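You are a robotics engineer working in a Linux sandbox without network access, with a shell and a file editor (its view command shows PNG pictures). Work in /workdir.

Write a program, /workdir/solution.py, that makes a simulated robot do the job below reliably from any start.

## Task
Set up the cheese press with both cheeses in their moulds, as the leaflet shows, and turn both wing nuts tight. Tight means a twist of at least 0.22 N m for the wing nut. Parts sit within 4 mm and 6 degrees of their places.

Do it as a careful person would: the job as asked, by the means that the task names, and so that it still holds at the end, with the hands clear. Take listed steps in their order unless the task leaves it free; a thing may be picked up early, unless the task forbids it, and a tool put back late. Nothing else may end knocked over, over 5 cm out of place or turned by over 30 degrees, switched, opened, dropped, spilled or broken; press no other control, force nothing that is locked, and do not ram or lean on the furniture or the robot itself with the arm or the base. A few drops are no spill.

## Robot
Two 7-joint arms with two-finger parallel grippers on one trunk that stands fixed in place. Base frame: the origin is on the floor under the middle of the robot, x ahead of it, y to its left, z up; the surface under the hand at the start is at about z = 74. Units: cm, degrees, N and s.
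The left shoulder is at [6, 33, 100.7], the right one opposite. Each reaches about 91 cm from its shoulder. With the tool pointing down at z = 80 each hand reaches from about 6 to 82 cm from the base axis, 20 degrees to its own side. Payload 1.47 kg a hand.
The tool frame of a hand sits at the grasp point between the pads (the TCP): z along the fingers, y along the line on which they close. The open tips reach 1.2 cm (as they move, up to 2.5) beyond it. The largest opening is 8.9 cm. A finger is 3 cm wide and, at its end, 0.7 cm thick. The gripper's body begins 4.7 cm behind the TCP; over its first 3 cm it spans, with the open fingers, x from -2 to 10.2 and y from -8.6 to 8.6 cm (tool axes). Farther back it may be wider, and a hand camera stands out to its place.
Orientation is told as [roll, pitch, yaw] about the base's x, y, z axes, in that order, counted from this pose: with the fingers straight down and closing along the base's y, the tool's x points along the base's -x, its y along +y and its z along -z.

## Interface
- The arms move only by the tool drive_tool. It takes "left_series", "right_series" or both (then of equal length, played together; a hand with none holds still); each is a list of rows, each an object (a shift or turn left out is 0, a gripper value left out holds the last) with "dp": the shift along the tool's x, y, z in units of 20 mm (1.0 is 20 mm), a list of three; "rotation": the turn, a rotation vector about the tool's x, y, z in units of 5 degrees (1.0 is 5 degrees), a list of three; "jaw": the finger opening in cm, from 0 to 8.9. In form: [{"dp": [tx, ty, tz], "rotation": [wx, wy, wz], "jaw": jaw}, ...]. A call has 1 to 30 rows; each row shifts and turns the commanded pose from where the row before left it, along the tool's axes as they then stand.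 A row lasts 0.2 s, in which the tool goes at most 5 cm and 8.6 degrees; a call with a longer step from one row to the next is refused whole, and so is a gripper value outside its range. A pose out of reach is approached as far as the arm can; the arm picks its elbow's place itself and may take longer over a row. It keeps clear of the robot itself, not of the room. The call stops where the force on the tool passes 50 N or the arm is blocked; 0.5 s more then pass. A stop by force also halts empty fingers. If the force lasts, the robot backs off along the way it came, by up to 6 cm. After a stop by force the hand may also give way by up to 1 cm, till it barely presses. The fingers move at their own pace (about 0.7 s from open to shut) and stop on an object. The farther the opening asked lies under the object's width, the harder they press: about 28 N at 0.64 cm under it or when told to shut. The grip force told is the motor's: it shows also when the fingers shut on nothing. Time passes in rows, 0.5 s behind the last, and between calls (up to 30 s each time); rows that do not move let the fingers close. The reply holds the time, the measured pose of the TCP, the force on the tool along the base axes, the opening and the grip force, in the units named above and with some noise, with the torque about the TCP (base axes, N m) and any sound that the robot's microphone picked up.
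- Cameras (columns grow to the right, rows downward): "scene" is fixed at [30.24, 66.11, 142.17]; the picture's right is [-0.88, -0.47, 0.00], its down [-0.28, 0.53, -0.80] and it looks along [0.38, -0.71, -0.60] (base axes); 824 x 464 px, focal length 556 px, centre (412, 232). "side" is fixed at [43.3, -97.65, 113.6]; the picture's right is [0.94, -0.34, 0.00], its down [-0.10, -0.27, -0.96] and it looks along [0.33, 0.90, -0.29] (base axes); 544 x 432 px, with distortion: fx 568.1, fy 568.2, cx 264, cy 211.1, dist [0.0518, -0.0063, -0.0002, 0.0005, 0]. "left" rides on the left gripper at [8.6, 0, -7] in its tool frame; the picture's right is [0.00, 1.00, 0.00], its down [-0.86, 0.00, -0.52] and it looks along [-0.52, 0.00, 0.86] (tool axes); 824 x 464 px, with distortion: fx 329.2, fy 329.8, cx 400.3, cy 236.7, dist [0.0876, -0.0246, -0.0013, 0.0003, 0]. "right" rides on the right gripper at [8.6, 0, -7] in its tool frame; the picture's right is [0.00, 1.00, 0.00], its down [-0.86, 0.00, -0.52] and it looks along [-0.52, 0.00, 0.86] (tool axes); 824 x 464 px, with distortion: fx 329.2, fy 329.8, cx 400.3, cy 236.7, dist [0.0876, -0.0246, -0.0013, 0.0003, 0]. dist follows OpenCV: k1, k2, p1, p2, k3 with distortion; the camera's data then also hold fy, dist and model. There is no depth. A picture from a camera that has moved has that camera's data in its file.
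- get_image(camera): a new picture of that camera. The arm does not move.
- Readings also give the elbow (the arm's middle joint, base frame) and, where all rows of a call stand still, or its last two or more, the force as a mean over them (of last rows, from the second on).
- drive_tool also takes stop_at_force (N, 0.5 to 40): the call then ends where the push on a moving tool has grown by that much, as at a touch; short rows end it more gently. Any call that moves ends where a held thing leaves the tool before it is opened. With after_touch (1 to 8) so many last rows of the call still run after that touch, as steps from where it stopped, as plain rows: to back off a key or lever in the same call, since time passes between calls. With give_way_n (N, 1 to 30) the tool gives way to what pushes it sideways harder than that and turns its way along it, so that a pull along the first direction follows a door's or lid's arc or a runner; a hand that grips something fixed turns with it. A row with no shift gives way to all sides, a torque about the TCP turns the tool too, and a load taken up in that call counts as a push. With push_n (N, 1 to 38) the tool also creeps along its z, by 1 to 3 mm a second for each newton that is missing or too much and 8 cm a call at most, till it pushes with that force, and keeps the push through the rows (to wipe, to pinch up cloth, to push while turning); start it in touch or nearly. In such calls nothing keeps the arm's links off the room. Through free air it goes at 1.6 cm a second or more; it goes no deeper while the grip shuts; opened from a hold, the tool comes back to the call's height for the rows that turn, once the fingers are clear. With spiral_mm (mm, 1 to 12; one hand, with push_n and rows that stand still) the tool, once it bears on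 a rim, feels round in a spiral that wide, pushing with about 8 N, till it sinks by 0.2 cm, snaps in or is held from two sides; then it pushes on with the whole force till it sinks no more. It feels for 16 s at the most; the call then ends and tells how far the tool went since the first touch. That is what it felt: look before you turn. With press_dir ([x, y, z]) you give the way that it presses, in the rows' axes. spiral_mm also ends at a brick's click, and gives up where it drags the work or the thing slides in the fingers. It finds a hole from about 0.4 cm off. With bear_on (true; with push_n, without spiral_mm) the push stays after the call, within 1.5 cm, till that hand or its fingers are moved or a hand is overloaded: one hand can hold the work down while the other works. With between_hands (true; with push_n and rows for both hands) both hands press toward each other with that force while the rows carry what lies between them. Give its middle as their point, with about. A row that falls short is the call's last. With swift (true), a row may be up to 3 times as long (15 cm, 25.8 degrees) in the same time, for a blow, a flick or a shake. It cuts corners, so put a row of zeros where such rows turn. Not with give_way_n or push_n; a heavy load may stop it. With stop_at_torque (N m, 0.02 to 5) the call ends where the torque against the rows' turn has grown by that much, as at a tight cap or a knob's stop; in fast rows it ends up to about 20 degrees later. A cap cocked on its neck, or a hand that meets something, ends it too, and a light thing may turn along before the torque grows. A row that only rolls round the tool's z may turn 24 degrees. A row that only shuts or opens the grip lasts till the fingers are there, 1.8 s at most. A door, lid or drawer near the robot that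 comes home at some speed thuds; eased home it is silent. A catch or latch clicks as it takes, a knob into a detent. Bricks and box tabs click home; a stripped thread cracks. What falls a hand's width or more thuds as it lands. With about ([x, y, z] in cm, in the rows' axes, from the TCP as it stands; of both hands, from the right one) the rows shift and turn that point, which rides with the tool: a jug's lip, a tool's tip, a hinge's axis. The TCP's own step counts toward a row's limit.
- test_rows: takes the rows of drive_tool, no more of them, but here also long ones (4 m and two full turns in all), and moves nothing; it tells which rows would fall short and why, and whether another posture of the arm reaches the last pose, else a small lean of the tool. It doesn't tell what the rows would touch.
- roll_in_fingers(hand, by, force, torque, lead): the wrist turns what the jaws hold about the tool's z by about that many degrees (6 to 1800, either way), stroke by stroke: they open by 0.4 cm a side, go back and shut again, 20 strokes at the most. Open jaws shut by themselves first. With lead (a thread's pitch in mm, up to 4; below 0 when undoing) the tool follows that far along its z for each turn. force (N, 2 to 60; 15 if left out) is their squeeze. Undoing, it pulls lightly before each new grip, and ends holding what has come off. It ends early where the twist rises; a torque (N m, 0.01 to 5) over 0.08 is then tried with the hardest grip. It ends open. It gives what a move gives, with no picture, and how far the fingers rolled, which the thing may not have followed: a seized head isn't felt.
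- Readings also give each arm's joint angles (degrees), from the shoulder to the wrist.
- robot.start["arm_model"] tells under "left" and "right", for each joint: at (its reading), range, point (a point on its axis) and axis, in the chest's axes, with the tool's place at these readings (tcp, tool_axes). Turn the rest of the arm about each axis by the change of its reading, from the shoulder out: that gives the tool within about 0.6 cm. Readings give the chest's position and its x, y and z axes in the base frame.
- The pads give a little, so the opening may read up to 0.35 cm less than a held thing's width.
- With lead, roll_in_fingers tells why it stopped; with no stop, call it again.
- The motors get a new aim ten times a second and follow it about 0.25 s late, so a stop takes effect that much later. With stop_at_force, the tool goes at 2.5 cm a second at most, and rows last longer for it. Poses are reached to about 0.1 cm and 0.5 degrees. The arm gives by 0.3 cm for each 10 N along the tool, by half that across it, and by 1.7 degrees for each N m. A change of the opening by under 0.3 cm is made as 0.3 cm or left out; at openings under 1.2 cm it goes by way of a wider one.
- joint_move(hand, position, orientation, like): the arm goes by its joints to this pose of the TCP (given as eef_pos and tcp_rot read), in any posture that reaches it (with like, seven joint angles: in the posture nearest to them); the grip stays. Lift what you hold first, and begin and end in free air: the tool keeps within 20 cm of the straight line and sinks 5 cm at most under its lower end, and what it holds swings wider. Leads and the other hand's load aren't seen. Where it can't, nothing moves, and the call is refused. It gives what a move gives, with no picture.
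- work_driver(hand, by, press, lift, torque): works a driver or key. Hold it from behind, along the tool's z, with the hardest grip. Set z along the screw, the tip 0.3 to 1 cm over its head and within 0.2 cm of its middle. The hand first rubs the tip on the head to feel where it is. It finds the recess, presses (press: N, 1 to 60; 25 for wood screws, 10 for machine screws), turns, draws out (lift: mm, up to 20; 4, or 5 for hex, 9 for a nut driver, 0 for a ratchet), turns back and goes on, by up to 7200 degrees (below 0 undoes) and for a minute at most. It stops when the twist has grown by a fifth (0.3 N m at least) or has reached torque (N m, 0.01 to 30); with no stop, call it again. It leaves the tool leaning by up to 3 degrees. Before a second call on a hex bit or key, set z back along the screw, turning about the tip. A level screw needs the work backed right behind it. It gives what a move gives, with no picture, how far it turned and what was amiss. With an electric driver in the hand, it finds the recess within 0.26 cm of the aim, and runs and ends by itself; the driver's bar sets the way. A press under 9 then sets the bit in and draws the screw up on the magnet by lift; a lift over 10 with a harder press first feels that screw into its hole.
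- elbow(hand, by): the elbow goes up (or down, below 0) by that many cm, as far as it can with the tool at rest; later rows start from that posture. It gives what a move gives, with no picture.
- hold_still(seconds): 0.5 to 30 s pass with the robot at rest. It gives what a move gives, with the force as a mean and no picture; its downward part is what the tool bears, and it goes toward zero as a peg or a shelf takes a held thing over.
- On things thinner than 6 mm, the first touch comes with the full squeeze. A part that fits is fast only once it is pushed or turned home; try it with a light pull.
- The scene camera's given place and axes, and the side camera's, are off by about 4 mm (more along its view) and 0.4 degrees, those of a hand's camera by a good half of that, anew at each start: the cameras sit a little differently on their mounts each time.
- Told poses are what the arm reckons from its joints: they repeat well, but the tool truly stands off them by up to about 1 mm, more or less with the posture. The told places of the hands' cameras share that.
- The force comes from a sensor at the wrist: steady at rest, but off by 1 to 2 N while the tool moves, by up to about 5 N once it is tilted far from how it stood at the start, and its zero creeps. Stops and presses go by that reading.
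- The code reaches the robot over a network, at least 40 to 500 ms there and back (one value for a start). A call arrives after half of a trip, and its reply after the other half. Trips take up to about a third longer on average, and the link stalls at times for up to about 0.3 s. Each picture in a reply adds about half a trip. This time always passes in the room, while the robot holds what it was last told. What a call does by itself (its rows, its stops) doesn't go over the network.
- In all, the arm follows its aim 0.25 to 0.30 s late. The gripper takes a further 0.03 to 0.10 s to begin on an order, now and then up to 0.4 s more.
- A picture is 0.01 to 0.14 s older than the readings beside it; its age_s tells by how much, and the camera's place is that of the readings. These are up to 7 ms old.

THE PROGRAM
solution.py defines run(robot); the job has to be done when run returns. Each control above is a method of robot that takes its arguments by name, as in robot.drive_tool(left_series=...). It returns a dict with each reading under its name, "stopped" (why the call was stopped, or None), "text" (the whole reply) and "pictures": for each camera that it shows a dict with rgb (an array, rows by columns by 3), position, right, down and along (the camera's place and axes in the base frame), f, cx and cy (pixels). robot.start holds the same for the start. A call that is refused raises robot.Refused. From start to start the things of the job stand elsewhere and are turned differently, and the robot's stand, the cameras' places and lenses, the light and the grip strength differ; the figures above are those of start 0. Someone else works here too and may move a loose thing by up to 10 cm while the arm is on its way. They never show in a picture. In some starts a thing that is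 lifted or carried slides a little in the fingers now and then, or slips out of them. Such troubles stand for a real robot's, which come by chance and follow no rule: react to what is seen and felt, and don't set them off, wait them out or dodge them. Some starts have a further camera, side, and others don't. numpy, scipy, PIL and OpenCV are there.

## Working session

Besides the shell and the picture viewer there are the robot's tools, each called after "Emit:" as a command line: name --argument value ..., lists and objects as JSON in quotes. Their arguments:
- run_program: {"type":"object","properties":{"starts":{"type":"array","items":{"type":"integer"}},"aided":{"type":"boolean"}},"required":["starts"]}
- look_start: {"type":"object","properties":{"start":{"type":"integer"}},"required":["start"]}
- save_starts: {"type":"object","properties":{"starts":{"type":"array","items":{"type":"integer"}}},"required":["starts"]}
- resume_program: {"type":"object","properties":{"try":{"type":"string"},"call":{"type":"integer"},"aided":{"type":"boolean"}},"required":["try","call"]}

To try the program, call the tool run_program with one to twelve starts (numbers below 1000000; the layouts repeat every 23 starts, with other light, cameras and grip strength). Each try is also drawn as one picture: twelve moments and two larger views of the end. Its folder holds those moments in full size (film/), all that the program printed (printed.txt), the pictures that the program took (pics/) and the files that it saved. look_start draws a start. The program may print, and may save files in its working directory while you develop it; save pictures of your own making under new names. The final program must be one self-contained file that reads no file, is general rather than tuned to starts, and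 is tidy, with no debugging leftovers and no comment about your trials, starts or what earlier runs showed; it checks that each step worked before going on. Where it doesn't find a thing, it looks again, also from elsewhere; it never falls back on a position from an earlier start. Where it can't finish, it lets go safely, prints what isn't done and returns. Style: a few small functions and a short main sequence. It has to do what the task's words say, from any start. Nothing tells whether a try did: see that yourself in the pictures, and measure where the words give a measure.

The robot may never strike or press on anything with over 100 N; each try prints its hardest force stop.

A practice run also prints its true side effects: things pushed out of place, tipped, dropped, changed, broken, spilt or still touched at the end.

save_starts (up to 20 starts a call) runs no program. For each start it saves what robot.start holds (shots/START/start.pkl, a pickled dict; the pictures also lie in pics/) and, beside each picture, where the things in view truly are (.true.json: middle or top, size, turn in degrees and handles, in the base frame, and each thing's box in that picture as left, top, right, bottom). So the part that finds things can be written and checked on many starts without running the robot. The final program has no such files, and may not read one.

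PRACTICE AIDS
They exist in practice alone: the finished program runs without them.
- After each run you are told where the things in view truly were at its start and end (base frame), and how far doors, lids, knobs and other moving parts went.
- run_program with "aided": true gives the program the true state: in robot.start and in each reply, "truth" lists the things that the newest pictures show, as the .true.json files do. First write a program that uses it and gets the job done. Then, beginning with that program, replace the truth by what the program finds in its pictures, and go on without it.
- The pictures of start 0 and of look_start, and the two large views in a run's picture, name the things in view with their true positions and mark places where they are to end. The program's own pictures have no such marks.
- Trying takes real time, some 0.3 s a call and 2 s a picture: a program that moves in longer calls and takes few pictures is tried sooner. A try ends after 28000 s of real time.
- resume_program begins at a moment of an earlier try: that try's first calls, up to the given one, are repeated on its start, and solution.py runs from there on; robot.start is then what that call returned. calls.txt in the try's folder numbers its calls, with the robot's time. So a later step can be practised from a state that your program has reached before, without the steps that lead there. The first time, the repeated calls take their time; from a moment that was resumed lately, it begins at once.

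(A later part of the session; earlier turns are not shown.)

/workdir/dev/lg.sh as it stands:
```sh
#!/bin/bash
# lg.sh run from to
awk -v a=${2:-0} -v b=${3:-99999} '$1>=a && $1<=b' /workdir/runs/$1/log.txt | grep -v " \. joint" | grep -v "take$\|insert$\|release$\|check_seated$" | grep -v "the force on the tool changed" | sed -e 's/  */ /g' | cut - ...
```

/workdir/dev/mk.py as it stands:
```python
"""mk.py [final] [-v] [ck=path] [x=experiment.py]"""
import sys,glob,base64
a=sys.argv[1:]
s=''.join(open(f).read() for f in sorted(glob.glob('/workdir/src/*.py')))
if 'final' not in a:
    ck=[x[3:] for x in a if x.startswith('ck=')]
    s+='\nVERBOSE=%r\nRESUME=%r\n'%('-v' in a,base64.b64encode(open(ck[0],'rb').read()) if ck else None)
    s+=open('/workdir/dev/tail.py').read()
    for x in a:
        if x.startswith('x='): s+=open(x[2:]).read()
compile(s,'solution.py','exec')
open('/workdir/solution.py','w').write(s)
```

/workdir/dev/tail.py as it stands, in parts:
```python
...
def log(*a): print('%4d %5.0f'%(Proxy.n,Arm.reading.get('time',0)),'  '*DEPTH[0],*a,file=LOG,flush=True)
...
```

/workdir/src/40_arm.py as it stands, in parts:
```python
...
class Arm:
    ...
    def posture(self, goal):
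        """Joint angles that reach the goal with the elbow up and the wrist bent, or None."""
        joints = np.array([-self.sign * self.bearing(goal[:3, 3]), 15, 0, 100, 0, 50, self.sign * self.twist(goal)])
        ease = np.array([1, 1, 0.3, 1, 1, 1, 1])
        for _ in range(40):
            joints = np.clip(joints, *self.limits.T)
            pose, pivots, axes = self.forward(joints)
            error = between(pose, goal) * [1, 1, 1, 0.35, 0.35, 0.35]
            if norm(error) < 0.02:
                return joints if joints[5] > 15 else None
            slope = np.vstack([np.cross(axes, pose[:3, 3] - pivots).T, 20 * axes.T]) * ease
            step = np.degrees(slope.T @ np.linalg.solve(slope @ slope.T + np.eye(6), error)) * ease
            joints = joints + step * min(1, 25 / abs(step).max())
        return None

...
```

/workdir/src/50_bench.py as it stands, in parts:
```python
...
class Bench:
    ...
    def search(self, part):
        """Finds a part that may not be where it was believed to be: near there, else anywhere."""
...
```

```bash
cd /workdir && sed -i 's/joints\[5\] > 15/joints[5] > 10/' src/40_arm.py && python3 dev/mk.py
```

```text
(no output)
```

Emit:
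run_program --starts '[0,1,5,12]' --aided true

```text
start 0: the program ran to its end; ended at 1268 s after 683 calls; force stops 0; side effects: none; picture: runs/019_start0/film.png
truly, at the start (base frame, cm): press bed middle [67.9, -11.1, 82.4], turned 87.0 degrees; drain board middle [50.1, -3.7, 76.8], turned -9.0 degrees; cheese mould middle [73.0, 11.3, 77.7], turned 93.0 degrees; small round cheese middle [64.0, 11.5, 76.7], turned -90.0 degrees; follower middle [74.5, -29.5, 77.3], turned -90.0 degrees; cheese mould middle [81.7, 26.1, 77.7], turned -3.0 degrees; small round cheese middle [63.1, 28.0, 76.7], turned -120.0 degrees; follower middle [63.8, -30.8, 77.3], turned -68.0 degrees; press bar middle [77.5, -41.0, 75.7], turned -17.0 degrees; wing nut middle [46.5, 6.9, 74.9], turned -31.0 degrees; wing nut middle [53.2, -24.6, 75.8], turned 83.0 degrees; cheese press parts board middle [65.5, -9.5, 74.4], turned -90.0 degrees
truly, at the end (base frame, cm): press bed middle [67.9, -11.1, 82.4], turned 87.0 degrees; drain board middle [67.9, -11.1, 79.5], turned -93.0 degrees; cheese mould middle [67.7, -15.8, 81.4], turned 44.0 degrees; small round cheese middle [68.0, -6.3, 80.4], turned -109.0 degrees; follower middle [67.8, -15.8, 84.6], turned -110.0 degrees; cheese mould middle [68.1, -6.3, 81.4], turned 17.0 degrees; small round cheese middle [67.7, -15.9, 80.4], turned -78.0 degrees; follower middle [68.2, -6.3, 84.6], turned -38.0 degrees; press bar middle [67.9, -11.1, 87.8], turned 87.0 degrees; wing nut middle [68.5, 0.5, 89.8], turned 66.0 degrees; wing nut middle [67.3, -22.7, 89.8], turned 28.0 degrees; sponge middle [58.5, -75.5, 89.6]
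299 trouble take the wing nut lies otherwise than it seemed
calls 683 sim 1267.8 real 1736

start 1: the program ran to its end; ended at 1295 s after 666 calls; force stops 0; side effects: none; picture: runs/019_start1/film.png
truly, at the start (base frame, cm): press bed middle [64.0, 0.5, 82.4], turned -90.0 degrees; drain board middle [44.7, -0.9, 76.8], turned 111.0 degrees; cheese mould middle [67.7, 22.2, 77.7], turned 50.0 degrees; small round cheese middle [59.0, 21.5, 76.7], turned -90.0 degrees; follower middle [72.5, -18.5, 77.3], turned 73.0 degrees; cheese mould middle [71.6, 36.5, 77.7], turned 169.0 degrees; small round cheese middle [59.0, 38.2, 76.7], turned -76.0 degrees; follower middle [60.0, -19.5, 77.3], turned -90.0 degrees; press bar middle [66.0, -34.9, 75.7], turned 154.0 degrees; wing nut middle [51.0, 33.5, 75.8], turned -142.0 degrees; wing nut middle [42.3, -16.1, 75.0], turned -72.0 degrees; cheese press parts board middle [60.5, 0.5, 74.4], turned -90.0 degrees
truly, at the end (base frame, cm): press bed middle [64.0, 0.5, 82.4], turned -90.0 degrees; drain board middle [64.0, 0.5, 79.5], turned 90.0 degrees; cheese mould middle [64.1, -4.3, 81.4], turned -2.0 degrees; small round cheese middle [64.0, 5.4, 80.4], turned -121.0 degrees; follower middle [64.2, -4.4, 84.6], turned 59.0 degrees; cheese mould middle [64.0, 5.3, 81.4], turned -133.0 degrees; small round cheese middle [64.1, -4.3, 80.4], turned -34.0 degrees; follower middle [64.0, 5.3, 84.6], turned -74.0 degrees; press bar middle [64.1, 0.4, 87.8], turned -90.0 degrees; wing nut middle [64.0, 12.1, 89.9], turned -41.0 degrees; wing nut middle [64.0, -11.1, 89.7], turned -140.0 degrees; sponge middle [53.5, -65.5, 89.6]; coffee bean beaker middle [39.0, -75.0, 92.0], turned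 90.0 degrees
55 trouble take the cheese is not where it was
55 search cheese
calls 666 sim 1295.3 real 1794

start 5: the program ran to its end; ended at 877 s after 353 calls; force stops 0; side effects: none; picture: runs/019_start5/film.png
truly, at the start (base frame, cm): press bed middle [69.0, 0.5, 82.4], turned -90.0 degrees; drain board middle [48.1, 19.3, 76.8], turned 9.0 degrees; cheese mould middle [72.9, 20.5, 77.7], turned 52.0 degrees; small round cheese middle [63.6, 19.8, 76.7], turned -19.0 degrees; follower middle [75.1, -18.1, 77.3], turned 46.0 degrees; cheese mould middle [80.8, 29.6, 77.7], turned -19.0 degrees; small round cheese middle [64.0, 31.0, 76.7], turned -90.0 degrees; follower middle [65.0, -19.5, 77.3], turned -90.0 degrees; press bar middle [69.9, -38.2, 75.7], turned -81.0 degrees; wing nut middle [58.6, 38.3, 75.8], turned 18.0 degrees; wing nut middle [55.3, -23.1, 75.8], turned -45.0 degrees; cheese press parts board middle [65.5, 0.5, 74.4], turned -90.0 degrees
truly, at the end (base frame, cm): press bed middle [69.0, 0.5, 82.4], turned -90.0 degrees; drain board middle [69.0, 0.6, 79.5], turned 90.0 degrees; cheese mould middle [68.9, -4.3, 81.4], turned 6.0 degrees; small round cheese middle [68.9, 5.5, 80.4], turned -26.0 degrees; follower middle [68.9, -4.3, 84.6], turned 13.0 degrees; cheese mould middle [69.0, 5.5, 81.4], turned 55.0 degrees; small round cheese middle [69.0, -4.2, 80.4], turned -42.0 degrees; follower middle [69.0, 5.5, 84.6], turned -78.0 degrees; press bar middle [68.9, 0.5, 87.8], turned 90.0 degrees; wing nut middle [53.7, 43.7, 74.9], turned 104.0 degrees; wing nut middle [69.0, -11.1, 90.5], turned -14.0 degrees; sponge middle [58.5, -65.5, 89.6]; coffee bean beaker middle [44.0, -75.0, 92.0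], turned 90.0 degrees
102 heard: thud
102 trouble insert the mould slipped out of the fingers
102 search mould
285 heard: thud
285 trouble set_down the wing nut slipped out of the fingers
285 search wing nut
309 trouble take the fingers did not close on the wing nut as they should
309 search wing nut
321 trouble shove the wing nut can't be got at
327 trouble shove the wing nut can't be got at
333 trouble shove the wing nut can't be got at
339 trouble shove the wing nut can't be got at
345 trouble shove the wing nut can't be got at
351 trouble shove the wing nut can't be got at
Stopped because the wing nut can't be got at. Not done: the left wing nut, tightening the wing nuts.
calls 353 sim 876.5 real 971

start 12: the program ran to its end; ended at 1342 s after 758 calls; force stops 0; side effects: none; picture: runs/019_start12/film.png
truly, at the start (base frame, cm): press bed middle [64.0, -4.5, 82.4], turned -90.0 degrees; drain board middle [47.1, 5.7, 76.8], turned -174.0 degrees; cheese mould middle [68.4, 14.1, 77.7], turned 1.0 degrees; small round cheese middle [59.0, 16.5, 76.7], turned -90.0 degrees; follower middle [71.3, -25.5, 77.3], turned -70.0 degrees; cheese mould middle [67.5, 34.0, 77.7], turned 137.0 degrees; small round cheese middle [78.3, 26.6, 76.5], turned 168.0 degrees; follower middle [57.6, -22.8, 77.3], turned 71.0 degrees; press bar middle [60.5, -34.5, 75.7], turned 0.0 degrees; wing nut middle [42.5, 19.8, 74.9], turned 12.0 degrees; wing nut middle [40.7, -21.7, 74.9], turned -14.0 degrees; cheese press parts board middle [60.5, -4.5, 74.4], turned -90.0 degrees
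truly, at the end (base frame, cm): press bed middle [64.0, -4.6, 82.4], turned -90.0 degrees; drain board middle [64.0, -4.5, 79.5], turned -90.0 degrees; cheese mould middle [64.0, 0.3, 81.4], turned 126.0 degrees; small round cheese middle [64.0, -9.3, 80.4], turned -34.0 degrees; follower middle [64.1, -9.2, 84.6], turned -71.0 degrees; cheese mould middle [64.0, -9.2, 81.4], turned 77.0 degrees; small round cheese middle [64.0, 0.3, 80.4], turned 153.0 degrees; follower middle [64.0, 0.3, 84.6], turned 67.0 degrees; press bar middle [64.1, -4.6, 87.8], turned 90.0 degrees; wing nut middle [64.0, 7.0, 89.9], turned 45.0 degrees; wing nut middle [64.0, -16.2, 89.7], turned -12.0 degrees; sponge middle [53.5, -70.5, 89.6]; coffee bean beaker middle [39.0, -80.0, 92.0], turned 90.0 degrees
121 trouble take the mould lies otherwise than it seemed
calls 758 sim 1341.7 real 2081
```

```bash
cd /workdir; n=$(grep -n "turn_down" runs/019_start0/log.txt | head -1 | cut -d: -f1); tail -n +$((n-14)) runs/019_start0/log.txt | sed -e 's/  */ /g' | cut -c1-150 | grep -v "the force on the tool" | awk '/stroke/{c++; if (c>3 && c<9 || c>13 && c<20) next} {print}'
```

```text
 299 658 plan ('left', array([51.85, 5.33, 74.9 ]), (5, 180, 270))
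 299 658 take
 305 670 refit wing nut [51.96 5.39 74.9 ] y-148.6 t0.0 s0.86 err [ 0.06 -0.01 0. ] yaw 0.4 tilt 0
 309 678 insert
 313 685 refit wing nut [64.85 0.66 92. ] y177.0 t0.0 s0.86 err [ 0.05 -0.04 0. ] yaw 0.0 tilt 0
 313 685 refit bar [ 67.96 -11.15 87. ] y-92.9 t0.0 s0.96 err [ 0.06 -0.05 0. ] yaw 0.1 tilt 0
 313 685 refit bed [ 68.06 -11.15 74.9 ] y87.1 t0.0 s0.60 err [ 0.16 -0.05 0.05] yaw 0.1 tilt 0
 316 689 . drive l {'stop_at_force': 3} [68.4, 0.5, 92.26] gap 1.79 27.9 F [0.4, -0.3, 0.4] T [-0.02, 0.2, -0.01] stopped in row 13 (left hand): the f
 316 692 feel left 0.45 wing nut [68.52 0.41 89.29] y177.5 t0.1 s0.86 err [ 0.03 -0.08 -0.01] yaw -0.5 tilt 0
 316 692 start_thread
 319 697 . drive l {'stop_at_force': 6} [68.46, 0.55, 92.24] gap 1.79 28.0 F [-0.7, -0.3, -0.4] T [0.04, 0.1, -0.01] stopped in row 10 (left hand): th
 319 700 feel left 1.00 wing nut [68.45 0.39 89.27] y117.4 t0.2 s0.86 err [-0.05 -0.1 -0.03] yaw -0.6 tilt 0
 320 701 release
 322 704 ==
 322 704 turn_down 1 88.69999999999999
 327 711 refit wing nut [68.47 0.44 89.27] y117.9 t0.0 s0.93 err [-0.03 -0.06 -0.03] yaw -0.1 tilt 0
 332 719 stroke l z 90.45 yaw 66 False [(90.4, 67.0), (90.5, 161.0), ([67.9, -11.1, 87.8], 0)]
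 336 728 stroke l z 90.39 yaw -115 False [(90.4, -114.0), (90.5, 161.0), ([67.9, -11.1, 87.8], 0)]
 340 737 stroke l z 90.33 yaw 65 False [(90.3, 65.0), (90.5, 161.0), ([67.9, -11.1, 87.8], 0)]
 364 790 stroke l z 89.95 yaw 65 False [(89.9, 65.0), (90.5, 161.0), ([67.9, -11.1, 87.8], 0)]
 369 809 stroke l z 89.89 yaw -114 False [(89.9, -114.0), (90.5, 161.0), ([67.9, -11.1, 87.8], 0)]
 370 811 turned (np.False_, np.float64(0.5805503089939066))
 370 811 turn_down -1 88.05
 376 824 refit wing nut [ 67.25 -22.58 89.3 ] y161.6 t0.0 s0.90 err [-0.15 0.12 0. ] yaw 0.6 tilt 0
 381 832 stroke r z 90.48 yaw 102 False [(89.9, -114.0), (90.5, 104.0), ([67.9, -11.1, 87.8], 0)]
 385 840 stroke r z 90.42 yaw -78 False [(89.9, -114.0), (90.5, -75.0), ([67.9, -11.1, 87.8], 0)]
 389 848 stroke r z 90.35 yaw 103 False [(89.9, -114.0), (90.4, 105.0), ([67.9, -11.1, 87.8], 0)]
 418 919 stroke r z 89.92 yaw -78 False [(89.9, -114.0), (90.0, -76.0), ([67.9, -11.1, 87.8], 0)]
 423 936 stroke r z 89.85 yaw 103 False [(89.9, -114.0), (89.9, 105.0), ([67.9, -11.1, 87.8], 0)]
 428 954 stroke r z 89.79 yaw -77 False [(89.9, -114.0), (89.8, -75.0), ([67.9, -11.1, 87.8], 0)]
 433 972 stroke r z 89.73 yaw 103 False [(89.9, -114.0), (89.8, 104.0), ([67.9, -11.1, 87.8], 0)]
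 436 976 . drive r {'stop_at_torque': 0.12} [67.37, -22.56, 91.8] gap 2.22 0.6 F [0.9, 0.1, -0.5] T [0.01, 0.07, 0.05] stopped in row 18 (right hand):
 436 981 roll 208 tw 27 T [0.01 0.07 0.05] F [ 0.9 0.1 -0.5] 2.22 True
 437 982 roll 1 tw 26 T [0. 0.02 0.09] F [ 0.3 0.1 -0.4] 2.26 False
 438 983 roll 1 tw 25 T [-0.03 0.01 0.1 ] F [0.1 0.2 0.1] 2.3 False
 439 984 roll 1 tw 24 T [0.03 0.04 0.12] F [ 0.5 -0.2 -0.5] 2.3 False
 440 985 roll 1 tw 24 T [0.03 0.01 0.11] F [ 0.2 -0.3 -0.4] 2.3 False
 441 986 roll 1 tw 22 T [0.02 0.05 0.14] F [ 0.3 -0.2 0. ] 2.3 False
 442 986 roll 1 tw 21 T [0.05 0.03 0.13] F [ 0.2 -0.4 -0.4] 2.3 False
 443 988 roll 1 tw 20 T [0.02 0.02 0.01] F [ 0.2 -0.1 -0.2] 2.38 False
 444 989 roll 1 tw 19 T [0.07 0.01 0.01] F [ 0.1 -0.4 -0.2] 2.38 False
 445 990 roll 1 tw 18 T [0.07 0.09 0.01] F [ 0.6 -0.4 0. ] 2.38 False
 446 991 roll 1 tw 17 T [0.06 0.09 0.01] F [ 0.6 -0.4 -0.2] 2.38 False
 447 992 roll 1 tw 16 T [0.09 0.04 0.01] F [ 0.3 -0.6 -0.2] 2.38 False
 448 993 roll 1 tw 15 T [0.06 0.01 0.01] F [ 0.1 -0.3 0. ] 2.38 False
 449 994 roll 1 tw 14 T [0.05 0.04 0.01] F [ 0.2 -0.3 -0.3] 2.38 False
 450 995 roll 1 tw 13 T [0.04 0.05 0.02] F [-0.1 -0.1 -0.2] 2.38 False
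 451 996 roll 1 tw 12 T [0.07 0.08 0.01] F [ 0.6 -0.4 0.1] 2.18 False
 452 997 roll 1 tw 11 T [ 0.01 -0.01 0. ] F [ 0. 0. -0.1] 2.18 False
 453 998 roll 1 tw 10 T [0.05 0.07 0.01] F [ 0.4 -0.3 -0.4] 2.18 False
 454 999 roll 1 tw 9 T [0.03 0.06 0.02] F [ 0.5 -0.1 0. ] 2.18 False
 455 1000 roll 1 tw 8 T [0.06 0.05 0.04] F [ 0.3 -0.4 -0.3] 2.22 False
 456 1002 roll 1 tw 7 T [-0.01 0.07 0.01] F [0.5 0.1 0. ] 2.5 False
 457 1002 roll 1 tw 6 T [0.07 0.05 0.01] F [ 0.4 -0.4 -0.4] 2.15 False
 458 1004 roll 1 tw 5 T [0.06 0.05 0.01] F [ 0.4 -0.3 -0.1] 2.15 False
 459 1004 roll 1 tw 4 T [0.03 0.02 0.02] F [-0.1 0.1 -0.2] 2.15 False
 460 1005 roll 1 tw 3 T [0.01 0.05 0.07] F [0.1 0.1 0.3] 2.22 False
 461 1006 roll 1 tw 2 T [0.04 0.05 0.11] F [ 0.2 -0.3 -0.1] 2.26 False
 462 1007 roll 1 tw 1 T [0.05 0.04 0.16] F [ 0.6 -0.6 -0.3] 2.3 False
 463 1009 roll 1 tw 1 T [0.08 0. 0. ] F [ 0.1 -0.4 0. ] 2.07 False
 464 1010 roll 1 tw -1 T [ 0.04 -0.04 0.01] F [0. 0. 0.] 2.18 False
 465 1011 roll 1 tw -2 T [0.08 0.01 0.05] F [ 0.1 -0.4 -0.4] 2.22 False
 466 1012 roll 1 tw -3 T [0.06 0. 0.11] F [-0.1 -0.3 0. ] 2.3 False
 467 1013 roll 1 tw -4 T [0.02 0.06 0.01] F [ 0.4 -0.1 -0.3] 2.57 False
 468 1014 roll 1 tw -5 T [-0.02 0.04 0.07] F [ 0.6 -0.1 -0.6] 2.22 False
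 469 1015 roll 1 tw -6 T [0.04 0.05 0.17] F [ 0.5 -0.5 -0.4] 2.3 False
 470 1016 roll 1 tw -7 T [-0.02 0.06 0.01] F [ 0.4 0.2 -0.1] 2.54 False
 471 1017 roll 1 tw -8 T [-0.02 0.07 0.08] F [ 0.7 -0.4 -0.4] 2.26 False
 472 1019 roll 1 tw -8 T [-0.06 0.06 0. ] F [ 0.4 0.5 -0.5] 2.73 False
 473 1020 roll 1 tw -9 T [0.06 0.1 0. ] F [ 0.6 -0.4 -0.3] 2.46 False
 474 1021 roll 1 tw -11 T [ 0.06 -0.01 0.07] F [ 0.5 -0.9 0.2] 2.26 False
 475 1023 roll 1 tw -12 T [0.03 0.08 0.01] F [ 0.6 -0.2 0.3] 2.77 False
 476 1024 roll 1 tw -12 T [0. 0.03 0.45] F [ 1.7 -1.8 0.2] 2.22 False
 477 1026 stroke r z 89.70 yaw 26 True [(89.9, -114.0), (89.7, 28.0), ([67.9, -11.1, 87.8], 0)]
 478 1027 turned (np.True_, np.float64(0.7972189679117889))
 478 1027 turn_down 1 88.05
 484 1038 refit wing nut [68.57 0.49 88.69] y-113.7 t0.0 s0.95 err [ 0.07 -0.01 -0.01] yaw 0.3 tilt 0
 488 1043 . drive l {'stop_at_torque': 0.12} [68.38, 0.5, 91.78] gap 1.79 1.9 F [0.8, 0.2, 0.9] T [0.01, 0.07, 0.05] stopped in row 10 (left hand): th
 488 1046 roll 209 tw 63 T [0.01 0.07 0.05] F [0.8 0.2 0.9] 1.79 True
 489 1047 roll 1 tw 62 T [-0.09 0.1 -0.02] F [0.5 0.6 1. ] 2.38 False
 490 1048 roll 1 tw 61 T [ 0.01 0.02 -0.01] F [ 0. -0.1 0.5] 2.38 False
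 491 1049 roll 1 tw 60 T [ 0.05 0.06 -0.01] F [ 0.2 -0.3 0.9] 2.38 False
 492 1050 roll 1 tw 59 T [-0.03 0.13 -0.01] F [0.8 0.2 0.6] 2.38 False
 493 1051 roll 1 tw 58 T [0. 0.07 0. ] F [0.4 0.1 0.8] 2.38 False
 494 1052 roll 1 tw 57 T [-0.01 0.07 -0.01] F [0.4 0. 0.9] 2.38 False
 495 1052 roll 1 tw 56 T [-0.05 0.09 -0.01] F [0.9 0.1 1.1] 2.38 False
 496 1054 roll 1 tw 55 T [ 0.03 0.07 -0.01] F [ 0.4 -0.1 0.5] 2.46 False
 497 1055 roll 1 tw 53 T [-0.01 0.09 -0.01] F [0.6 0.1 0.7] 2.11 False
 498 1056 roll 1 tw 52 T [0.01 0.08 0. ] F [ 0.3 -0.1 0.9] 2.11 False
 499 1057 roll 1 tw 51 T [ 0.04 0.14 -0.01] F [ 0.7 -0.2 0.8] 2.11 False
 500 1058 roll 1 tw 50 T [0.02 0.09 0.02] F [ 0.9 -0.4 0.7] 2.15 False
 501 1059 roll 1 tw 50 T [0.03 0.16 0.05] F [ 1.1 -0.3 0.9] 2.22 False
 502 1060 roll 1 tw 49 T [0.05 0.17 0.08] F [ 1.1 -0.3 0.7] 2.22 False
 503 1060 roll 1 tw 48 T [0.08 0.1 0.1 ] F [ 1.6 -1.1 1.2] 2.26 False
 504 1062 roll 1 tw 47 T [0.07 0.18 0.08] F [ 1.4 -0.6 1.2] 2.26 False
 505 1062 roll 1 tw 46 T [0.07 0.14 0.11] F [ 0.9 -0.5 0.9] 2.26 False
 506 1063 roll 1 tw 45 T [0.09 0.11 0.09] F [ 0.7 -0.5 1. ] 2.26 False
 507 1064 roll 1 tw 44 T [0.06 0.08 0.1 ] F [ 0.7 -0.4 1. ] 2.26 False
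 508 1065 roll 1 tw 43 T [0.07 0.11 0.08] F [ 1. -0.4 1.2] 2.26 False
 509 1066 roll 1 tw 41 T [-0.02 0.09 0.12] F [ 1.5 -0.3 0.9] 2.26 False
 510 1067 roll 1 tw 41 T [0.04 0.2 0.09] F [ 1.6 -0.5 1.3] 2.26 False
 511 1068 roll 1 tw 40 T [-0.03 0.16 0.09] F [1.1 0.1 0.9] 2.26 False
 512 1069 roll 1 tw 38 T [0.04 0.1 0.11] F [ 1.3 -0.8 0.6] 2.26 False
 513 1070 roll 1 tw 38 T [0.05 0.13 0.1 ] F [ 1.2 -0.5 1. ] 2.26 False
 514 1071 roll 1 tw 37 T [0.02 0.08 0.1 ] F [ 1. -0.3 -0.6] 2.26 False
 515 1072 roll 1 tw 36 T [0.06 0.1 0.14] F [-0.6 1.3 0.6] 2.3 False
 516 1073 roll 1 tw 35 T [0.05 0.09 0.15] F [0.5 0.1 0.7] 2.3 False
 517 1074 roll 1 tw 34 T [0.12 0.14 0.17] F [-0.9 1.6 1.3] 2.3 False
 518 1075 roll 1 tw 33 T [0.13 0.15 0.16] F [ 1.3 -0.2 1.1] 2.3 False
 519 1076 roll 1 tw 32 T [0.08 0.05 0.12] F [ 0.6 -0.1 -0.7] 2.26 False
 520 1077 roll 1 tw 31 T [0.12 0.11 0.13] F [-1.2 1.8 0.3] 2.3 False
 521 1078 roll 1 tw 30 T [0.04 0.13 0.15] F [0.8 0.4 0.8] 2.3 False
 522 1079 roll 1 tw 29 T [0.08 0.05 0.14] F [-1.3 1.7 0.8] 2.3 False
 523 1080 roll 1 tw 28 T [0.15 0.07 0.14] F [ 1.6 -0.9 -0.7] 2.3 False
 524 1081 roll 1 tw 27 T [0.08 0.16 0.13] F [-1.3 1.9 0.9] 2.3 False
 525 1082 roll 1 tw 26 T [0.03 0.11 0.16] F [-1. 1.5 0.3] 2.3 False
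 526 1083 roll 1 tw 24 T [0. 0.06 0. ] F [0.3 0.1 1.2] 2.42 False
 527 1084 roll 1 tw 24 T [ 0.02 0.05 -0.01] F [ 0.2 -0.1 1.2] 2.11 False
 528 1085 roll 1 tw 23 T [ 0.03 0.08 -0.01] F [0.3 0.4 0.8] 2.11 False
 529 1086 roll 1 tw 22 T [0.03 0.1 0.03] F [-2. 2.3 0.9] 2.15 False
 530 1087 roll 1 tw 21 T [0.09 0.13 0.06] F [-1.4 2.1 1.1] 2.18 False
 531 1088 roll 1 tw 20 T [0.05 0.09 0.1 ] F [0.3 0.9 1. ] 2.22 False
 532 1089 roll 1 tw 19 T [0.14 0.14 0.14] F [-2.2 2.9 1.7] 2.26 False
 533 1090 roll 1 tw 18 T [0.07 0.09 0.13] F [-1.4 2.6 1.7] 2.26 False
 534 1091 roll 1 tw 17 T [0.09 0.13 0.16] F [0.1 3.4 0.9] 2.26 False
 535 1092 roll 1 tw 16 T [0.11 0.1 0.16] F [-0.8 2.9 1.4] 2.26 False
 536 1092 roll 1 tw 15 T [0.07 0.1 0.15] F [1.7 0.7 1. ] 2.26 False
 537 1093 roll 1 tw 14 T [0.14 0.11 0.15] F [-0.6 1.9 1.4] 2.26 False
 538 1094 roll 1 tw 13 T [0.1 0.15 0.16] F [1. 2.9 2.4] 2.26 False
 539 1095 roll 1 tw 12 T [0.12 0.05 0.16] F [-1.3 2.6 1.5] 2.3 False
 540 1096 roll 1 tw 11 T [0.06 0.01 0.16] F [2.3 1.3 0.8] 2.3 False
 541 1097 roll 1 tw 10 T [0.1 0.05 0.16] F [0.9 2. 1.8] 2.3 False
 542 1098 roll 1 tw 9 T [0.12 0.13 0.18] F [1.6 2.3 0.8] 2.3 False
 543 1099 roll 1 tw 8 T [0.09 0.06 0.15] F [0.8 0.9 0.9] 2.3 False
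 544 1100 roll 1 tw 7 T [0.09 0.07 0.16] F [1.3 2.6 1.3] 2.3 False
 545 1101 roll 1 tw 6 T [0.08 0.11 0.19] F [2.4 2.1 1.1] 2.38 False
 546 1102 roll 1 tw 5 T [0.15 0.03 0.15] F [ 2.2 2.2 -0.5] 2.3 False
 547 1103 roll 1 tw 4 T [0.08 0.04 0.16] F [1.6 2.6 0.2] 2.3 False
 548 1104 roll 1 tw 3 T [0.05 0.1 0.15] F [1.9 3. 0. ] 2.3 False
 549 1105 roll 1 tw 2 T [0.1 0.08 0.19] F [-0.9 2.8 0.4] 2.38 False
 550 1107 roll 1 tw 0 T [ 0.02 0.08 -0.01] F [ 0.5 -0.1 0.6] 2.42 False
 551 1108 roll 1 tw -1 T [-0.02 0.07 0. ] F [0.3 0.8 0.9] 2.11 False
 552 1108 roll 1 tw -2 T [0.08 0.06 0.03] F [0.2 0.6 1.3] 2.11 False
 553 1109 roll 1 tw -2 T [0.07 0.04 0.07] F [0. 2.7 1.8] 2.15 False
 554 1110 roll 1 tw -3 T [0.05 0.05 0.09] F [-1. 3. 1.7] 2.22 False
 555 1111 roll 1 tw -4 T [0.07 0.14 0.13] F [-0.4 2.9 1. ] 2.26 False
 556 1112 roll 1 tw -5 T [0.17 0.08 0.14] F [0.8 2.5 1.6] 2.26 False
 557 1113 roll 1 tw -6 T [0.15 0.11 0.18] F [-0.8 2.9 2.2] 2.3 False
 558 1114 roll 1 tw -7 T [0.14 0.2 0.21] F [1.3 3. 1.8] 2.3 False
 559 1115 roll 1 tw -8 T [0.12 0.08 0.21] F [0.5 3.1 1.4] 2.38 False
 560 1116 roll 1 tw -9 T [ 0.02 0.2 -0.01] F [1.4 0.1 1.3] 2.18 False
 561 1117 roll 1 tw -10 T [-0.03 0.11 0.01] F [0.7 1.1 0.9] 2.18 False
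 562 1118 roll 1 tw -11 T [0.04 0.06 0.02] F [0.2 0.8 0.9] 2.18 False
 563 1119 roll 1 tw -12 T [0.08 0. 0.05] F [1.6 1. 0.9] 2.22 False
 564 1120 roll 1 tw -13 T [0.06 0.01 0.09] F [2.7 1.2 1.3] 2.26 False
 565 1122 roll 1 tw -14 T [0.12 0.06 0.03] F [0.9 1.2 1.4] 2.18 False
 566 1123 roll 1 tw -15 T [0.07 0.07 0.02] F [0.5 1. 1.1] 2.18 False
 567 1124 roll 1 tw -16 T [ 0.06 -0.02 0.03] F [0.1 1. 1.2] 2.18 False
 568 1125 roll 1 tw -17 T [0.14 0.03 0.08] F [0.3 2.3 1.2] 2.22 False
 569 1126 roll 1 tw -18 T [0.11 0.16 0.11] F [-0.3 2.4 2. ] 2.3 False
 570 1127 roll 1 tw -20 T [0.1 0.04 0.02] F [1. 0.3 1.2] 2.18 False
 571 1128 roll 1 tw -20 T [0.06 0.03 0.01] F [0.4 0.8 0.9] 2.18 False
 572 1129 roll 1 tw -21 T [0.12 0.04 0.03] F [0.5 0.5 0.9] 2.18 False
 573 1130 roll 1 tw -22 T [0.03 0.05 0.03] F [2. 1.8 1.1] 2.22 False
 574 1131 roll 1 tw -23 T [0.07 0.02 0.09] F [-0.3 2.6 1.7] 2.26 False
 575 1133 roll 1 tw -24 T [0.05 0.08 0.02] F [0.5 0.4 0.9] 2.54 False
 576 1134 roll 1 tw -25 T [0.09 0.1 0.02] F [0.8 0.2 0.9] 2.22 False
 577 1134 roll 1 tw -26 T [0.01 0.13 0.01] F [1. 1. 1.] 2.22 False
 578 1136 roll 1 tw -27 T [ 0.11 -0.01 0.03] F [1.5 1. 0.7] 2.22 False
 579 1137 roll 1 tw -28 T [-0.01 0.08 -0.02] F [0.5 0.2 1.8] 2.18 False
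 580 1138 roll 1 tw -30 T [0.03 0.13 0. ] F [1.1 0.2 1.2] 2.18 False
 581 1139 roll 1 tw -31 T [0.05 0.09 0.02] F [0.7 0.5 1.1] 2.18 False
 582 1140 roll 1 tw -32 T [0.07 0.03 0.06] F [2.3 0.7 1. ] 2.26 False
 583 1141 roll 1 tw -32 T [-0.11 0.14 -0.01] F [0.8 0.9 1.3] 2.11 False
 584 1142 roll 1 tw -34 T [0.01 0.06 0.02] F [1. 1.1 0.9] 2.15 False
 585 1143 roll 1 tw -35 T [0.05 0.08 0.04] F [2.7 1.3 1.2] 2.18 False
 586 1144 roll 1 tw -35 T [0.07 0.05 0.08] F [0.8 0.9 0.8] 2.22 False
 587 1145 roll 1 tw -36 T [0.03 0.04 0.11] F [2.8 0.8 0.9] 2.26 False
 588 1147 roll 1 tw -37 T [ 0.04 -0.08 -0.02] F [-0.7 -0.4 1.1] 2.57 False
 589 1148 roll 1 tw -38 T [0.08 0.06 0.01] F [0.9 0.3 0.5] 2.18 False
 590 1148 roll 1 tw -39 T [0. 0.06 0.03] F [2.6 1.6 1. ] 2.22 False
 591 1150 roll 1 tw -40 T [0.04 0.09 0.14] F [1.3 1.2 1.6] 2.3 False
 592 1151 roll 1 tw -41 T [0.07 0.03 0.02] F [1.5 0.7 1.2] 2.18 False
 593 1152 roll 1 tw -43 T [0.05 0.1 0.03] F [1.5 0.6 1.4] 2.18 False
 594 1153 roll 1 tw -43 T [ 0. -0.02 0.07] F [1.8 1.5 0.8] 2.22 False
 595 1154 roll 1 tw -45 T [0.04 0.01 0. ] F [-0.1 -0.2 1.2] 2.38 False
 596 1155 roll 1 tw -45 T [ 0.04 0.09 -0.01] F [ 0.5 -0.3 1.3] 2.18 False
 597 1156 roll 1 tw -46 T [0.03 0.05 0. ] F [ 0.2 -0.2 1. ] 2.18 False
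 598 1157 roll 1 tw -48 T [0. 0.06 0. ] F [0.4 0.3 1. ] 2.18 False
 599 1158 roll 1 tw -49 T [-0.02 0.1 0. ] F [1.2 0.6 1. ] 2.18 False
 600 1159 roll 1 tw -49 T [0.01 0.11 0.01] F [1.4 0.5 1. ] 2.18 False
 601 1160 roll 1 tw -50 T [0.07 0.05 0.02] F [1.2 0.5 0.9] 2.18 False
 602 1161 roll 1 tw -51 T [0.06 0.1 0.05] F [1.2 0.3 1.3] 2.22 False
 603 1162 roll 1 tw -53 T [0.07 0.11 0.03] F [3.2 0.3 0.7] 2.26 False
 604 1163 roll 1 tw -54 T [0.06 0.04 0.04] F [1.8 0.6 0.9] 2.22 False
 605 1164 roll 1 tw -54 T [ 0.04 -0.01 0.08] F [2.5 1. 0.9] 2.26 False
 606 1166 roll 1 tw -56 T [0.06 0.13 0.01] F [1.2 0.3 1.4] 2.15 False
 607 1167 roll 1 tw -57 T [-0.01 0.07 0.04] F [0.9 0.7 1.5] 2.18 False
 608 1168 roll 1 tw -57 T [0.04 0.11 0.08] F [0.9 0.1 1.2] 2.26 False
 609 1170 roll 1 tw -59 T [0.04 0.13 0.01] F [1.6 0. 1.6] 2.18 False
 610 1171 roll 1 tw -59 T [0.03 0.09 0.05] F [0.7 0.1 1.2] 2.26 False
 611 1172 roll 1 tw -60 T [-0.04 0.03 0.11] F [0.2 0.4 1.2] 2.3 False
 612 1173 roll 1 tw -62 T [0.01 0.06 0.02] F [ 2.5 -0.1 0.9] 2.26 False
 613 1174 roll 1 tw -63 T [0.03 0.12 0.05] F [1.1 0.2 1.5] 2.26 False
 614 1176 roll 1 tw -64 T [0.03 0.17 0. ] F [ 1.1 -0.1 1.7] 2.18 False
 615 1177 roll 1 tw -65 T [0.02 0.1 0.03] F [0.9 0.1 1.3] 2.22 False
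 616 1178 roll 1 tw -65 T [0.01 0.05 0.07] F [2.8 0.5 1.2] 2.26 False
 617 1179 roll 1 tw -66 T [0.02 0.12 0.04] F [ 2.3 -0.3 0.7] 2.18 False
 618 1180 roll 1 tw -67 T [0.1 0.15 0.09] F [ 1.7 -0.5 1. ] 2.26 False
 619 1181 roll 1 tw -68 T [0.07 0.11 0.15] F [-1.5 1.3 1.6] 2.3 False
 620 1183 roll 1 tw -69 T [0.01 0.04 0. ] F [ 0.3 -0.1 1.2] 2.61 False
 621 1184 roll 1 tw -70 T [0.03 0.17 0.05] F [1.7 0.2 1.6] 2.26 False
 622 1186 roll 1 tw -71 T [-0.04 0.17 -0.02] F [1.1 0.2 0.7] 2.61 False
 623 1186 roll 1 tw -72 T [0.06 0.05 0.07] F [ 0.7 -0.3 1. ] 2.26 False
 624 1188 roll 1 tw -73 T [0.01 0.16 0.05] F [1.8 0.1 0.5] 2.22 False
 625 1189 roll 1 tw -74 T [-0.02 0.14 0.1 ] F [1.1 0.2 0.8] 2.26 False
 626 1191 roll 1 tw -76 T [0.04 0.11 0.04] F [ 2.3 -0.8 0.8] 2.18 False
 627 1192 roll 1 tw -76 T [0.07 0.12 0.09] F [ 1.2 -0.4 0.8] 2.26 False
 628 1192 roll 1 tw -77 T [0.06 0.1 0.13] F [ 0.6 -0.3 1. ] 2.3 False
 629 1194 roll 1 tw -78 T [0.16 0.12 0. ] F [ 0.6 -1.1 1.4] 3.08 False
 630 1195 roll 1 tw -79 T [0.02 0.16 0.04] F [ 1.2 -0.1 1.4] 2.26 False
 631 1196 roll 1 tw -80 T [0.09 0.04 0.04] F [ 1.5 -1.2 0.8] 2.22 False
 632 1197 roll 1 tw -81 T [0.03 0.16 0.07] F [ 0.9 -0.2 1.1] 2.26 False
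 633 1199 roll 1 tw -82 T [0.03 0.08 0.03] F [ 2.1 -0.7 1.2] 2.22 False
 634 1200 roll 1 tw -83 T [0. 0.1 0.05] F [0.9 0.2 1.6] 2.26 False
 635 1202 roll 1 tw -84 T [-0.02 0.11 -0.01] F [0.7 0.1 1.2] 3.08 False
 636 1203 roll 1 tw -85 T [0.04 0.13 0.08] F [ 1.2 -0.2 1.5] 2.3 False
 637 1204 roll 1 tw -86 T [0. 0.11 0.01] F [0.6 0. 0.5] 2.73 False
 638 1206 roll 1 tw -87 T [ 0.02 0.12 -0.01] F [0.7 0. 1.6] 2.42 False
 639 1207 roll 1 tw -88 T [0.07 0.09 0.07] F [ 1.1 -0.1 1.4] 2.26 False
 640 1208 roll 1 tw -89 T [0. 0. 0.01] F [0. 0.1 0.6] 2.5 False
 641 1210 roll 1 tw -91 T [0.03 0.24 0. ] F [ 1.4 -0.1 0.7] 2.5 False
 642 1212 roll 1 tw -91 T [0.02 0.15 0.01] F [1.5 0.4 1.6] 2.11 False
 643 1213 roll 1 tw -92 T [0.02 0.13 0.07] F [0.9 0.2 1.4] 2.26 False
 644 1214 roll 1 tw -93 T [-0.06 0.07 0. ] F [0.4 0.5 1.3] 2.26 False
 645 1215 roll 1 tw -94 T [ 0.07 0.14 -0.01] F [ 0.8 -0.4 1.4] 2.26 False
 646 1216 roll 1 tw -95 T [ 0.05 0.1 -0.01] F [ 0.5 -0.4 1. ] 2.26 False
 647 1217 roll 1 tw -96 T [0.01 0.11 0. ] F [0.6 0. 0.7] 2.26 False
 648 1218 roll 1 tw -97 T [ 0.03 0.16 -0.01] F [ 0.9 -0.2 1.3] 2.26 False
 649 1219 roll 1 tw -99 T [0.06 0.06 0.01] F [1.1 0.1 0.7] 2.26 False
 650 1221 roll 1 tw -99 T [ 0.02 0.1 -0.01] F [ 0.5 -0.1 0.9] 3.12 False
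 651 1222 roll 1 tw -100 T [ 0.07 0.13 -0.01] F [ 0.8 -0.5 1.4] 3.16 False
 652 1223 roll 1 tw -102 T [ 0. 0.09 -0.01] F [0.4 0. 1.4] 2.18 False
 653 1224 roll 1 tw -102 T [0.02 0.09 0. ] F [ 0.5 -0.1 1.1] 2.18 False
 654 1225 roll 1 tw -103 T [0. 0.1 0.02] F [ 1. -0.3 1.4] 2.18 False
 655 1226 roll 1 tw -104 T [0.05 0.16 0.06] F [ 1.4 -0.5 1.4] 2.26 False
 656 1228 roll 1 tw -106 T [0.09 0.11 0.01] F [ 0.6 -0.6 1.3] 2.15 False
 657 1229 roll 1 tw -106 T [0.08 0.08 0.01] F [ 0.4 -0.5 1.2] 2.15 False
 658 1230 roll 1 tw -107 T [0.03 0.1 0. ] F [ 0.5 -0.2 1.1] 2.15 False
 659 1231 roll 1 tw -109 T [0.03 0.1 0.03] F [ 0.3 -0.4 1.3] 2.18 False
 660 1232 roll 1 tw -109 T [0.08 0.1 0.06] F [ 0.5 -0.4 1.5] 2.22 False
 661 1232 roll 1 tw -110 T [0.02 0.1 0.11] F [0.7 0. 1.4] 2.26 False
 662 1234 roll 1 tw -111 T [0.01 0.1 0. ] F [0.6 0. 1.1] 2.15 False
 663 1235 roll 1 tw -113 T [0.04 0.09 0. ] F [ 0.5 -0.2 1.2] 2.15 False
 664 1236 roll 1 tw -114 T [0.07 0.19 0.03] F [ 1.4 -0.4 1.4] 2.18 False
 665 1237 roll 1 tw -114 T [0.03 0.16 0.09] F [ 1. -0.4 0.9] 2.26 False
 666 1238 roll 1 tw -115 T [0.01 0.16 0.15] F [ 1.3 -0.4 0.9] 2.3 False
 667 1240 roll 1 tw -116 T [0.15 0.31 0.61] F [ 1.4 -0.7 1.6] 2.3 False
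 668 1241 stroke l z 89.83 yaw 64 True [(89.8, 66.0), (89.8, 29.0), ([67.9, -11.1, 87.8], 0)]
 669 1243 turned (np.True_, np.float64(0.0632368105022465))
 669 1243 turn_down -1 88.05
 675 1253 refit wing nut [ 67.21 -22.67 88.5 ] y28.4 t0.0 s0.92 err [-0.09 0.03 -0.1 ] yaw -0.6 tilt 0
 679 1258 . drive r {'stop_at_torque': 0.12} [67.2, -22.7, 91.75] gap 2.26 15.0 F [1.2, -1.1, -0.1] T [0.07, 0.08, 0.52] stopped in row 10 (right hand
 679 1261 roll 134 tw -12 T [0.07 0.08 0.52] F [ 1.2 -1.1 -0.1] 2.26 True
 680 1262 stroke r z 89.70 yaw 25 True [(89.8, 66.0), (89.8, 28.0), ([67.9, -11.1, 87.8], 0)]
 681 1264 turned (np.True_, np.float64(0.0010421321360212232))
```

```bash
cd /workdir && dev/lg.sh 019_start5 270 327; grep -h "spiral" runs/019_*/log.txt | sed -e 's/  */ /g' | cut -c1-330; grep -c REFUSED runs/019_*/log.txt
```

```text
 271 701 refit wing nut [58.49 39.51 75.79] y18.6 t88.2 s0.80 err [ 0.07 -0.03 0.03] yaw 0.6 tilt 90
 277 714 refit wing nut [58.41 39.53 75.85] y18.4 t91.8 s0.91 err [-0.02 -0.01 0.01] yaw 0.4 tilt 90
 280 722 feel left 0.43 None
 283 727 set_down
 285 731 heard: thud
 285 733 TROUBLE in set_down the wing nut slipped out of the fingers
 285 733 recover
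 285 733 search wing nut
 291 743 refit wing nut [58.49 34.27 96.96] y14.4 t81.6 s0.04 err [ 5.03 -9.07 21.63] yaw 77.4 tilt 137
 291 743 candidate wing nut [54.4 42.77 76.4 ] y-63.6 t137.7 s0.85 err [0.01 0.02 0.01] yaw -0.6 tilt 137
 291 743 == wing nut 1
 291 743 plan None
 291 743 inspect
 296 755 refit wing nut [54.42 42.69 77.29] y-64.1 t137.9 s0.72 err [ 0.02 -0.04 0.9 ] yaw -1.1 tilt 137
 302 771 refit wing nut [54.05 42.48 77.03] y-62.0 t132.2 s0.62 err [-0.45 -0.27 0.72] yaw 1.0 tilt 137
 305 779 feel left 0.43 None
 309 786 TROUBLE in take the fingers did not close on the wing nut as they should
 309 786 recover
 309 786 search wing nut
 316 799 refit wing nut [54.06 42.89 77.03] y-70.5 t132.2 s0.32 err [-0.41 -1.24 1.32] yaw 5.5 tilt 90
 316 799 candidate wing nut [54.86 44.05 74.91] y-76.1 t90.0 s0.77 err [-0.01 0.06 0.01] yaw -0.1 tilt 90
 316 799 == wing nut 1
 316 799 plan None
 316 799 inspect
 321 810 refit wing nut [54.81 44.1 74.89] y-76.2 t86.5 s0.78 err [-0.05 0.11 0.07] yaw -0.2 tilt 90
 321 810 shove
 321 810 TROUBLE in shove the wing nut can't be got at
 321 810 recover
 321 810 == wing nut 1
 321 810 plan None
 321 810 inspect
 327 822 refit wing nut [54.78 44.08 74.89] y-76.1 t86.7 s0.79 err [-0.08 0.08 0.06] yaw -0.1 tilt 90
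 327 822 shove
 327 822 TROUBLE in shove the wing nut can't be got at
 327 822 recover
 327 822 == wing nut 1
 327 822 plan None
 327 822 inspect
 243 536 . drive r {'push_n': 8, 'spiral_mm': 4} [67.33, -22.6, 92.22] gap 1.79 27.4 F [0.3, 0.4, 0.6] T [-0.05, -0.07, 0.01] stopped in row 3 (right hand): it sank and bears again, or is held from two time: 538.6
 210 471 . drive r {'push_n': 8, 'spiral_mm': 4} [63.82, 1.29, 90.19] gap 3.2 27.3 F [2.0, 0.0, -0.6] T [-0.01, 0.05, 0.01] stopped in row 3 (right hand): it sank and bears again, or is held from two time: 478.5
 299 668 . drive r {'push_n': 8, 'spiral_mm': 4} [63.9, -11.23, 92.16] gap 1.8 28.1 F [0.3, -0.5, -0.3] T [0.09, -0.01, -0.01] stopped in row 3 (right hand): it sank and bears again, or is held from two time: 672.8
 349 773 . drive l {'push_n': 8, 'spiral_mm': 4} [64.03, 12.06, 92.21] gap 1.8 27.5 F [1.1, -0.6, 0.2] T [0.03, 0.07, 0.0] stopped in row 3 (left hand): it sank and bears again, or is held from two time: 775.5
 45 120 . drive l {'push_n': 8, 'spiral_mm': 4} [63.09, -4.37, 82.23] gap 1.21 19.8 F [0.8, 0.1, 0.4] T [-0.03, 0.1, 0.01] stopped in row 3 (left hand): it sank and bears again, or is held from two time: 125.0
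 290 634 . drive r {'push_n': 8, 'spiral_mm': 4} [63.94, -16.13, 92.13] gap 1.8 19.6 F [-0.3, 0.4, 0.9] T [-0.04, -0.06, -0.01] stopped in row 3 (right hand): it sank and bears again, or is held from two time: 637.2
 356 774 . drive l {'push_n': 8, 'spiral_mm': 4} [64.07, 7.13, 92.19] gap 1.8 19.7 F [0.4, 0.8, 1.1] T [-0.17, 0.0, 0.05] stopped in row 3 (left hand): it sank and bears again, or is held from two time: 777.3
 149 395 . drive l {'push_n': 8, 'spiral_mm': 4} [69.03, 5.71, 83.69] gap 5.73 27.4 F [-0.4, -6.5, 7.2] T [-0.1, 0.29, 0.02] time: 412.4
runs/019_start0/log.txt:1
runs/019_start1/log.txt:0
runs/019_start12/log.txt:0
runs/019_start5/log.txt:0
```

```bash
cd /workdir && cat > dev/tq.py <<'E'
import sys,re
for run in sys.argv[1:]:
    print('==',run); row=[]
    for l in open(f'/workdir/runs/{run}/log.txt'):
        m=re.search(r'roll (\d+) tw (-?\d+) T \[(.*?)\].*\] (\S+) (True|False)',l)
        if m: row.append(('S%s:'%m[2] if m[5]=='True' else '')+'%d'%round(100*float(m[3].split()[2])))
        if ' stroke ' in l and (row or 'True' in l):
            if len(row)>40: row=row[:12]+['..%d..'%(len(row)-22)]+row[-10:]
            print(' '.join(row)); row=[]; print('  ',re.sub(' +',' ',l.strip())[:130])
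        if 'turned' in l: print('  ',re.sub(r' +|np\.\w*64|np\.',' ',l.strip())[:60])
E
python3 dev/tq.py 019_start1 019_start12; dev/lg.sh 019_start5 95 156 | cut -c1-130
```

```text
== 019_start1
   408 910 turned ( False_,  (0.6467511477754897))
S42:3 5 7 8 8 8 8 9 10 9 9 13 ..33.. 1 -1 0 4 10 -3 S-9:3 8 16 70
   525 1126 stroke r z 89.69 yaw -141 True [(89.9, 75.0), (89.7, -140.0), ([64.0, 0.5, 87.8], 0)]
   526 1128 turned ( True_,  (0.7312526876838774))
S63:1 0 0 3 7 10 10 12 11 11 13 11 ..93.. 12 0 10 21 0 6 13 0 8 40
   651 1268 stroke l z 89.82 yaw -42 True [(89.9, -41.0), (89.7, -140.0), ([64.1, 0.4, 87.8], 0)]
   652 1270 turned ( True_,  (0.04075327050361466))
S-11:83
   663 1289 stroke r z 89.69 yaw -142 True [(89.9, -41.0), (89.7, -140.0), ([64.1, 0.4, 87.8], 0)]
   664 1291 turned ( True_,  (0.0006848628695053094))
== 019_start12
   411 898 turned ( False_,  (0.5802574648414662))
S-11:1 4 7 6 9 11 9 9 13 10 11 12 ..29.. 24 25 25 26 26 26 27 26 27 50
   524 1105 stroke r z 89.67 yaw -16 True [(90.0, -112.0), (89.7, -13.0), ([64.1, -4.5, 87.8], 1)]
   525 1107 turned ( True_,  (0.7501310055333619))
S60:5 6 11 13 12 14 15 15 18 17 19 20 ..183.. 3 S-135:9 9 12 23 26 30 33 36 63
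   740 1312 stroke l z 89.78 yaw 42 True [(89.9, 45.0), (89.7, -12.0), ([64.1, -4.6, 87.8], 0)]
   741 1313 turned ( True_,  (0.07138455138120037))
S-60:8 17 26 33
   755 1336 stroke r z 89.67 yaw -18 True [(89.9, 45.0), (89.7, -12.0), ([64.1, -4.6, 87.8], 0)]
   756 1338 turned ( True_,  (0.001902886409808957))
 97 266 refit mould [72.86 20.49 74.9 ] y1.1 t0.0 s0.84 err [-0.04 -0.01 0. ] yaw 0.0 tilt 0
 102 277 heard: thud
 102 277 . drive l {} [72.53, 20.64, 99.46] gap 0.0 22.2 F [0.2, -0.2, -0.2] T [0.02, 0.0, 0.01] stopped in row 7 (left hand): the
 102 279 TROUBLE in insert the mould slipped out of the fingers
 102 279 recover
 102 279 search mould
 108 290 refit mould [73.3 20.05 94.91] y1.5 t0.2 s0.20 err [ 0.51 -0.65 20.01] yaw 0.0 tilt 0
 108 290 candidate mould [72.76 20.73 74.96] y-1.9 t0.4 s0.83 err [-0.05 0.01 0.06] yaw 0.0 tilt 0
 108 290 == mould -1
 108 290 plan ('left', array([72.76, 20.73, 74.96]), (25, 330, 195))
 113 304 refit mould [72.72 20.71 74.9 ] y0.8 t0.0 s0.83 err [-0.08 0.01 0. ] yaw 0.0 tilt 0
 122 324 refit mould [68.12 -0.87 84.17] y-44.8 t0.0 s0.69 err [-0.08 0.03 -0.03] yaw 0.0 tilt 0
 122 324 refit drain board [69.03 0.52 77.6 ] y89.9 t0.0 s0.84 err [-0.07 0.02 0. ] yaw -0.1 tilt 0
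 122 324 refit cheese [69.11 -4.3 78.6 ] y45.3 t0.0 s0.82 err [-0.09 0. 0. ] yaw 0.0 tilt 0
 126 339 feel left 0.77 mould [69.07 -4.35 78.87] y-44.8 t0.1 s0.69 err [-0.02 -0.06 -0.03] yaw 0.0 tilt 0
 129 342 refit mould [68.97 -4.36 78.6 ] y-46.1 t0.0 s0.84 err [-0.03 0.04 0. ] yaw 0.0 tilt 0
 129 342 refit drain board [69.01 0.52 77.6 ] y90.0 t0.0 s0.84 err [-0.09 0.02 0. ] yaw -0.0 tilt 0
 129 342 == mould 1
 129 342 plan ('left', array([80.81, 29.64, 74.9 ]), (25, 345, 330))
 135 359 refit mould [80.77 29.6 74.9 ] y3.8 t0.0 s0.88 err [-0.03 0. 0. ] yaw 0.0 tilt 0
 144 381 refit mould [66.97 1.68 84.25] y75.6 t0.0 s0.71 err [-0.03 -0.02 0.45] yaw 0.0 tilt 2
 144 381 refit drain board [69.05 0.52 77.6 ] y89.9 t0.0 s0.83 err [-0.05 0.02 0. ] yaw -0.1 tilt 0
 144 381 refit cheese [69.14 5.33 78.6 ] y-14.3 t0.0 s0.82 err [0.04 0.03 0. ] yaw 0.0 tilt 0
 148 395 feel left 1.03 mould [69.12 5.31 79.13] y75.6 t0.0 s0.71 err [0.02 0.01 0.43] yaw 0.0 tilt 2
 149 395 . drive l {'push_n': 8, 'spiral_mm': 4} [69.03, 5.71, 83.69] gap 5.73 27.4 F [-0.4, -6.5, 7.2] T [-0.1, 0.29, 0.02] time:
 152 416 refit mould [68.99 5.47 78.6 ] y79.4 t0.0 s0.93 err [-0.01 -0.03 0. ] yaw 0.0 tilt 0
 152 416 refit drain board [68.98 0.6 77.6 ] y90.1 t0.0 s0.86 err [-0.02 0. 0. ] yaw 0.1 tilt 0
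 152 416 == follower 1
 152 416 plan ('right', array([ 64.98, -19.5 , 74.9 ]), (20, 15, 300))
```

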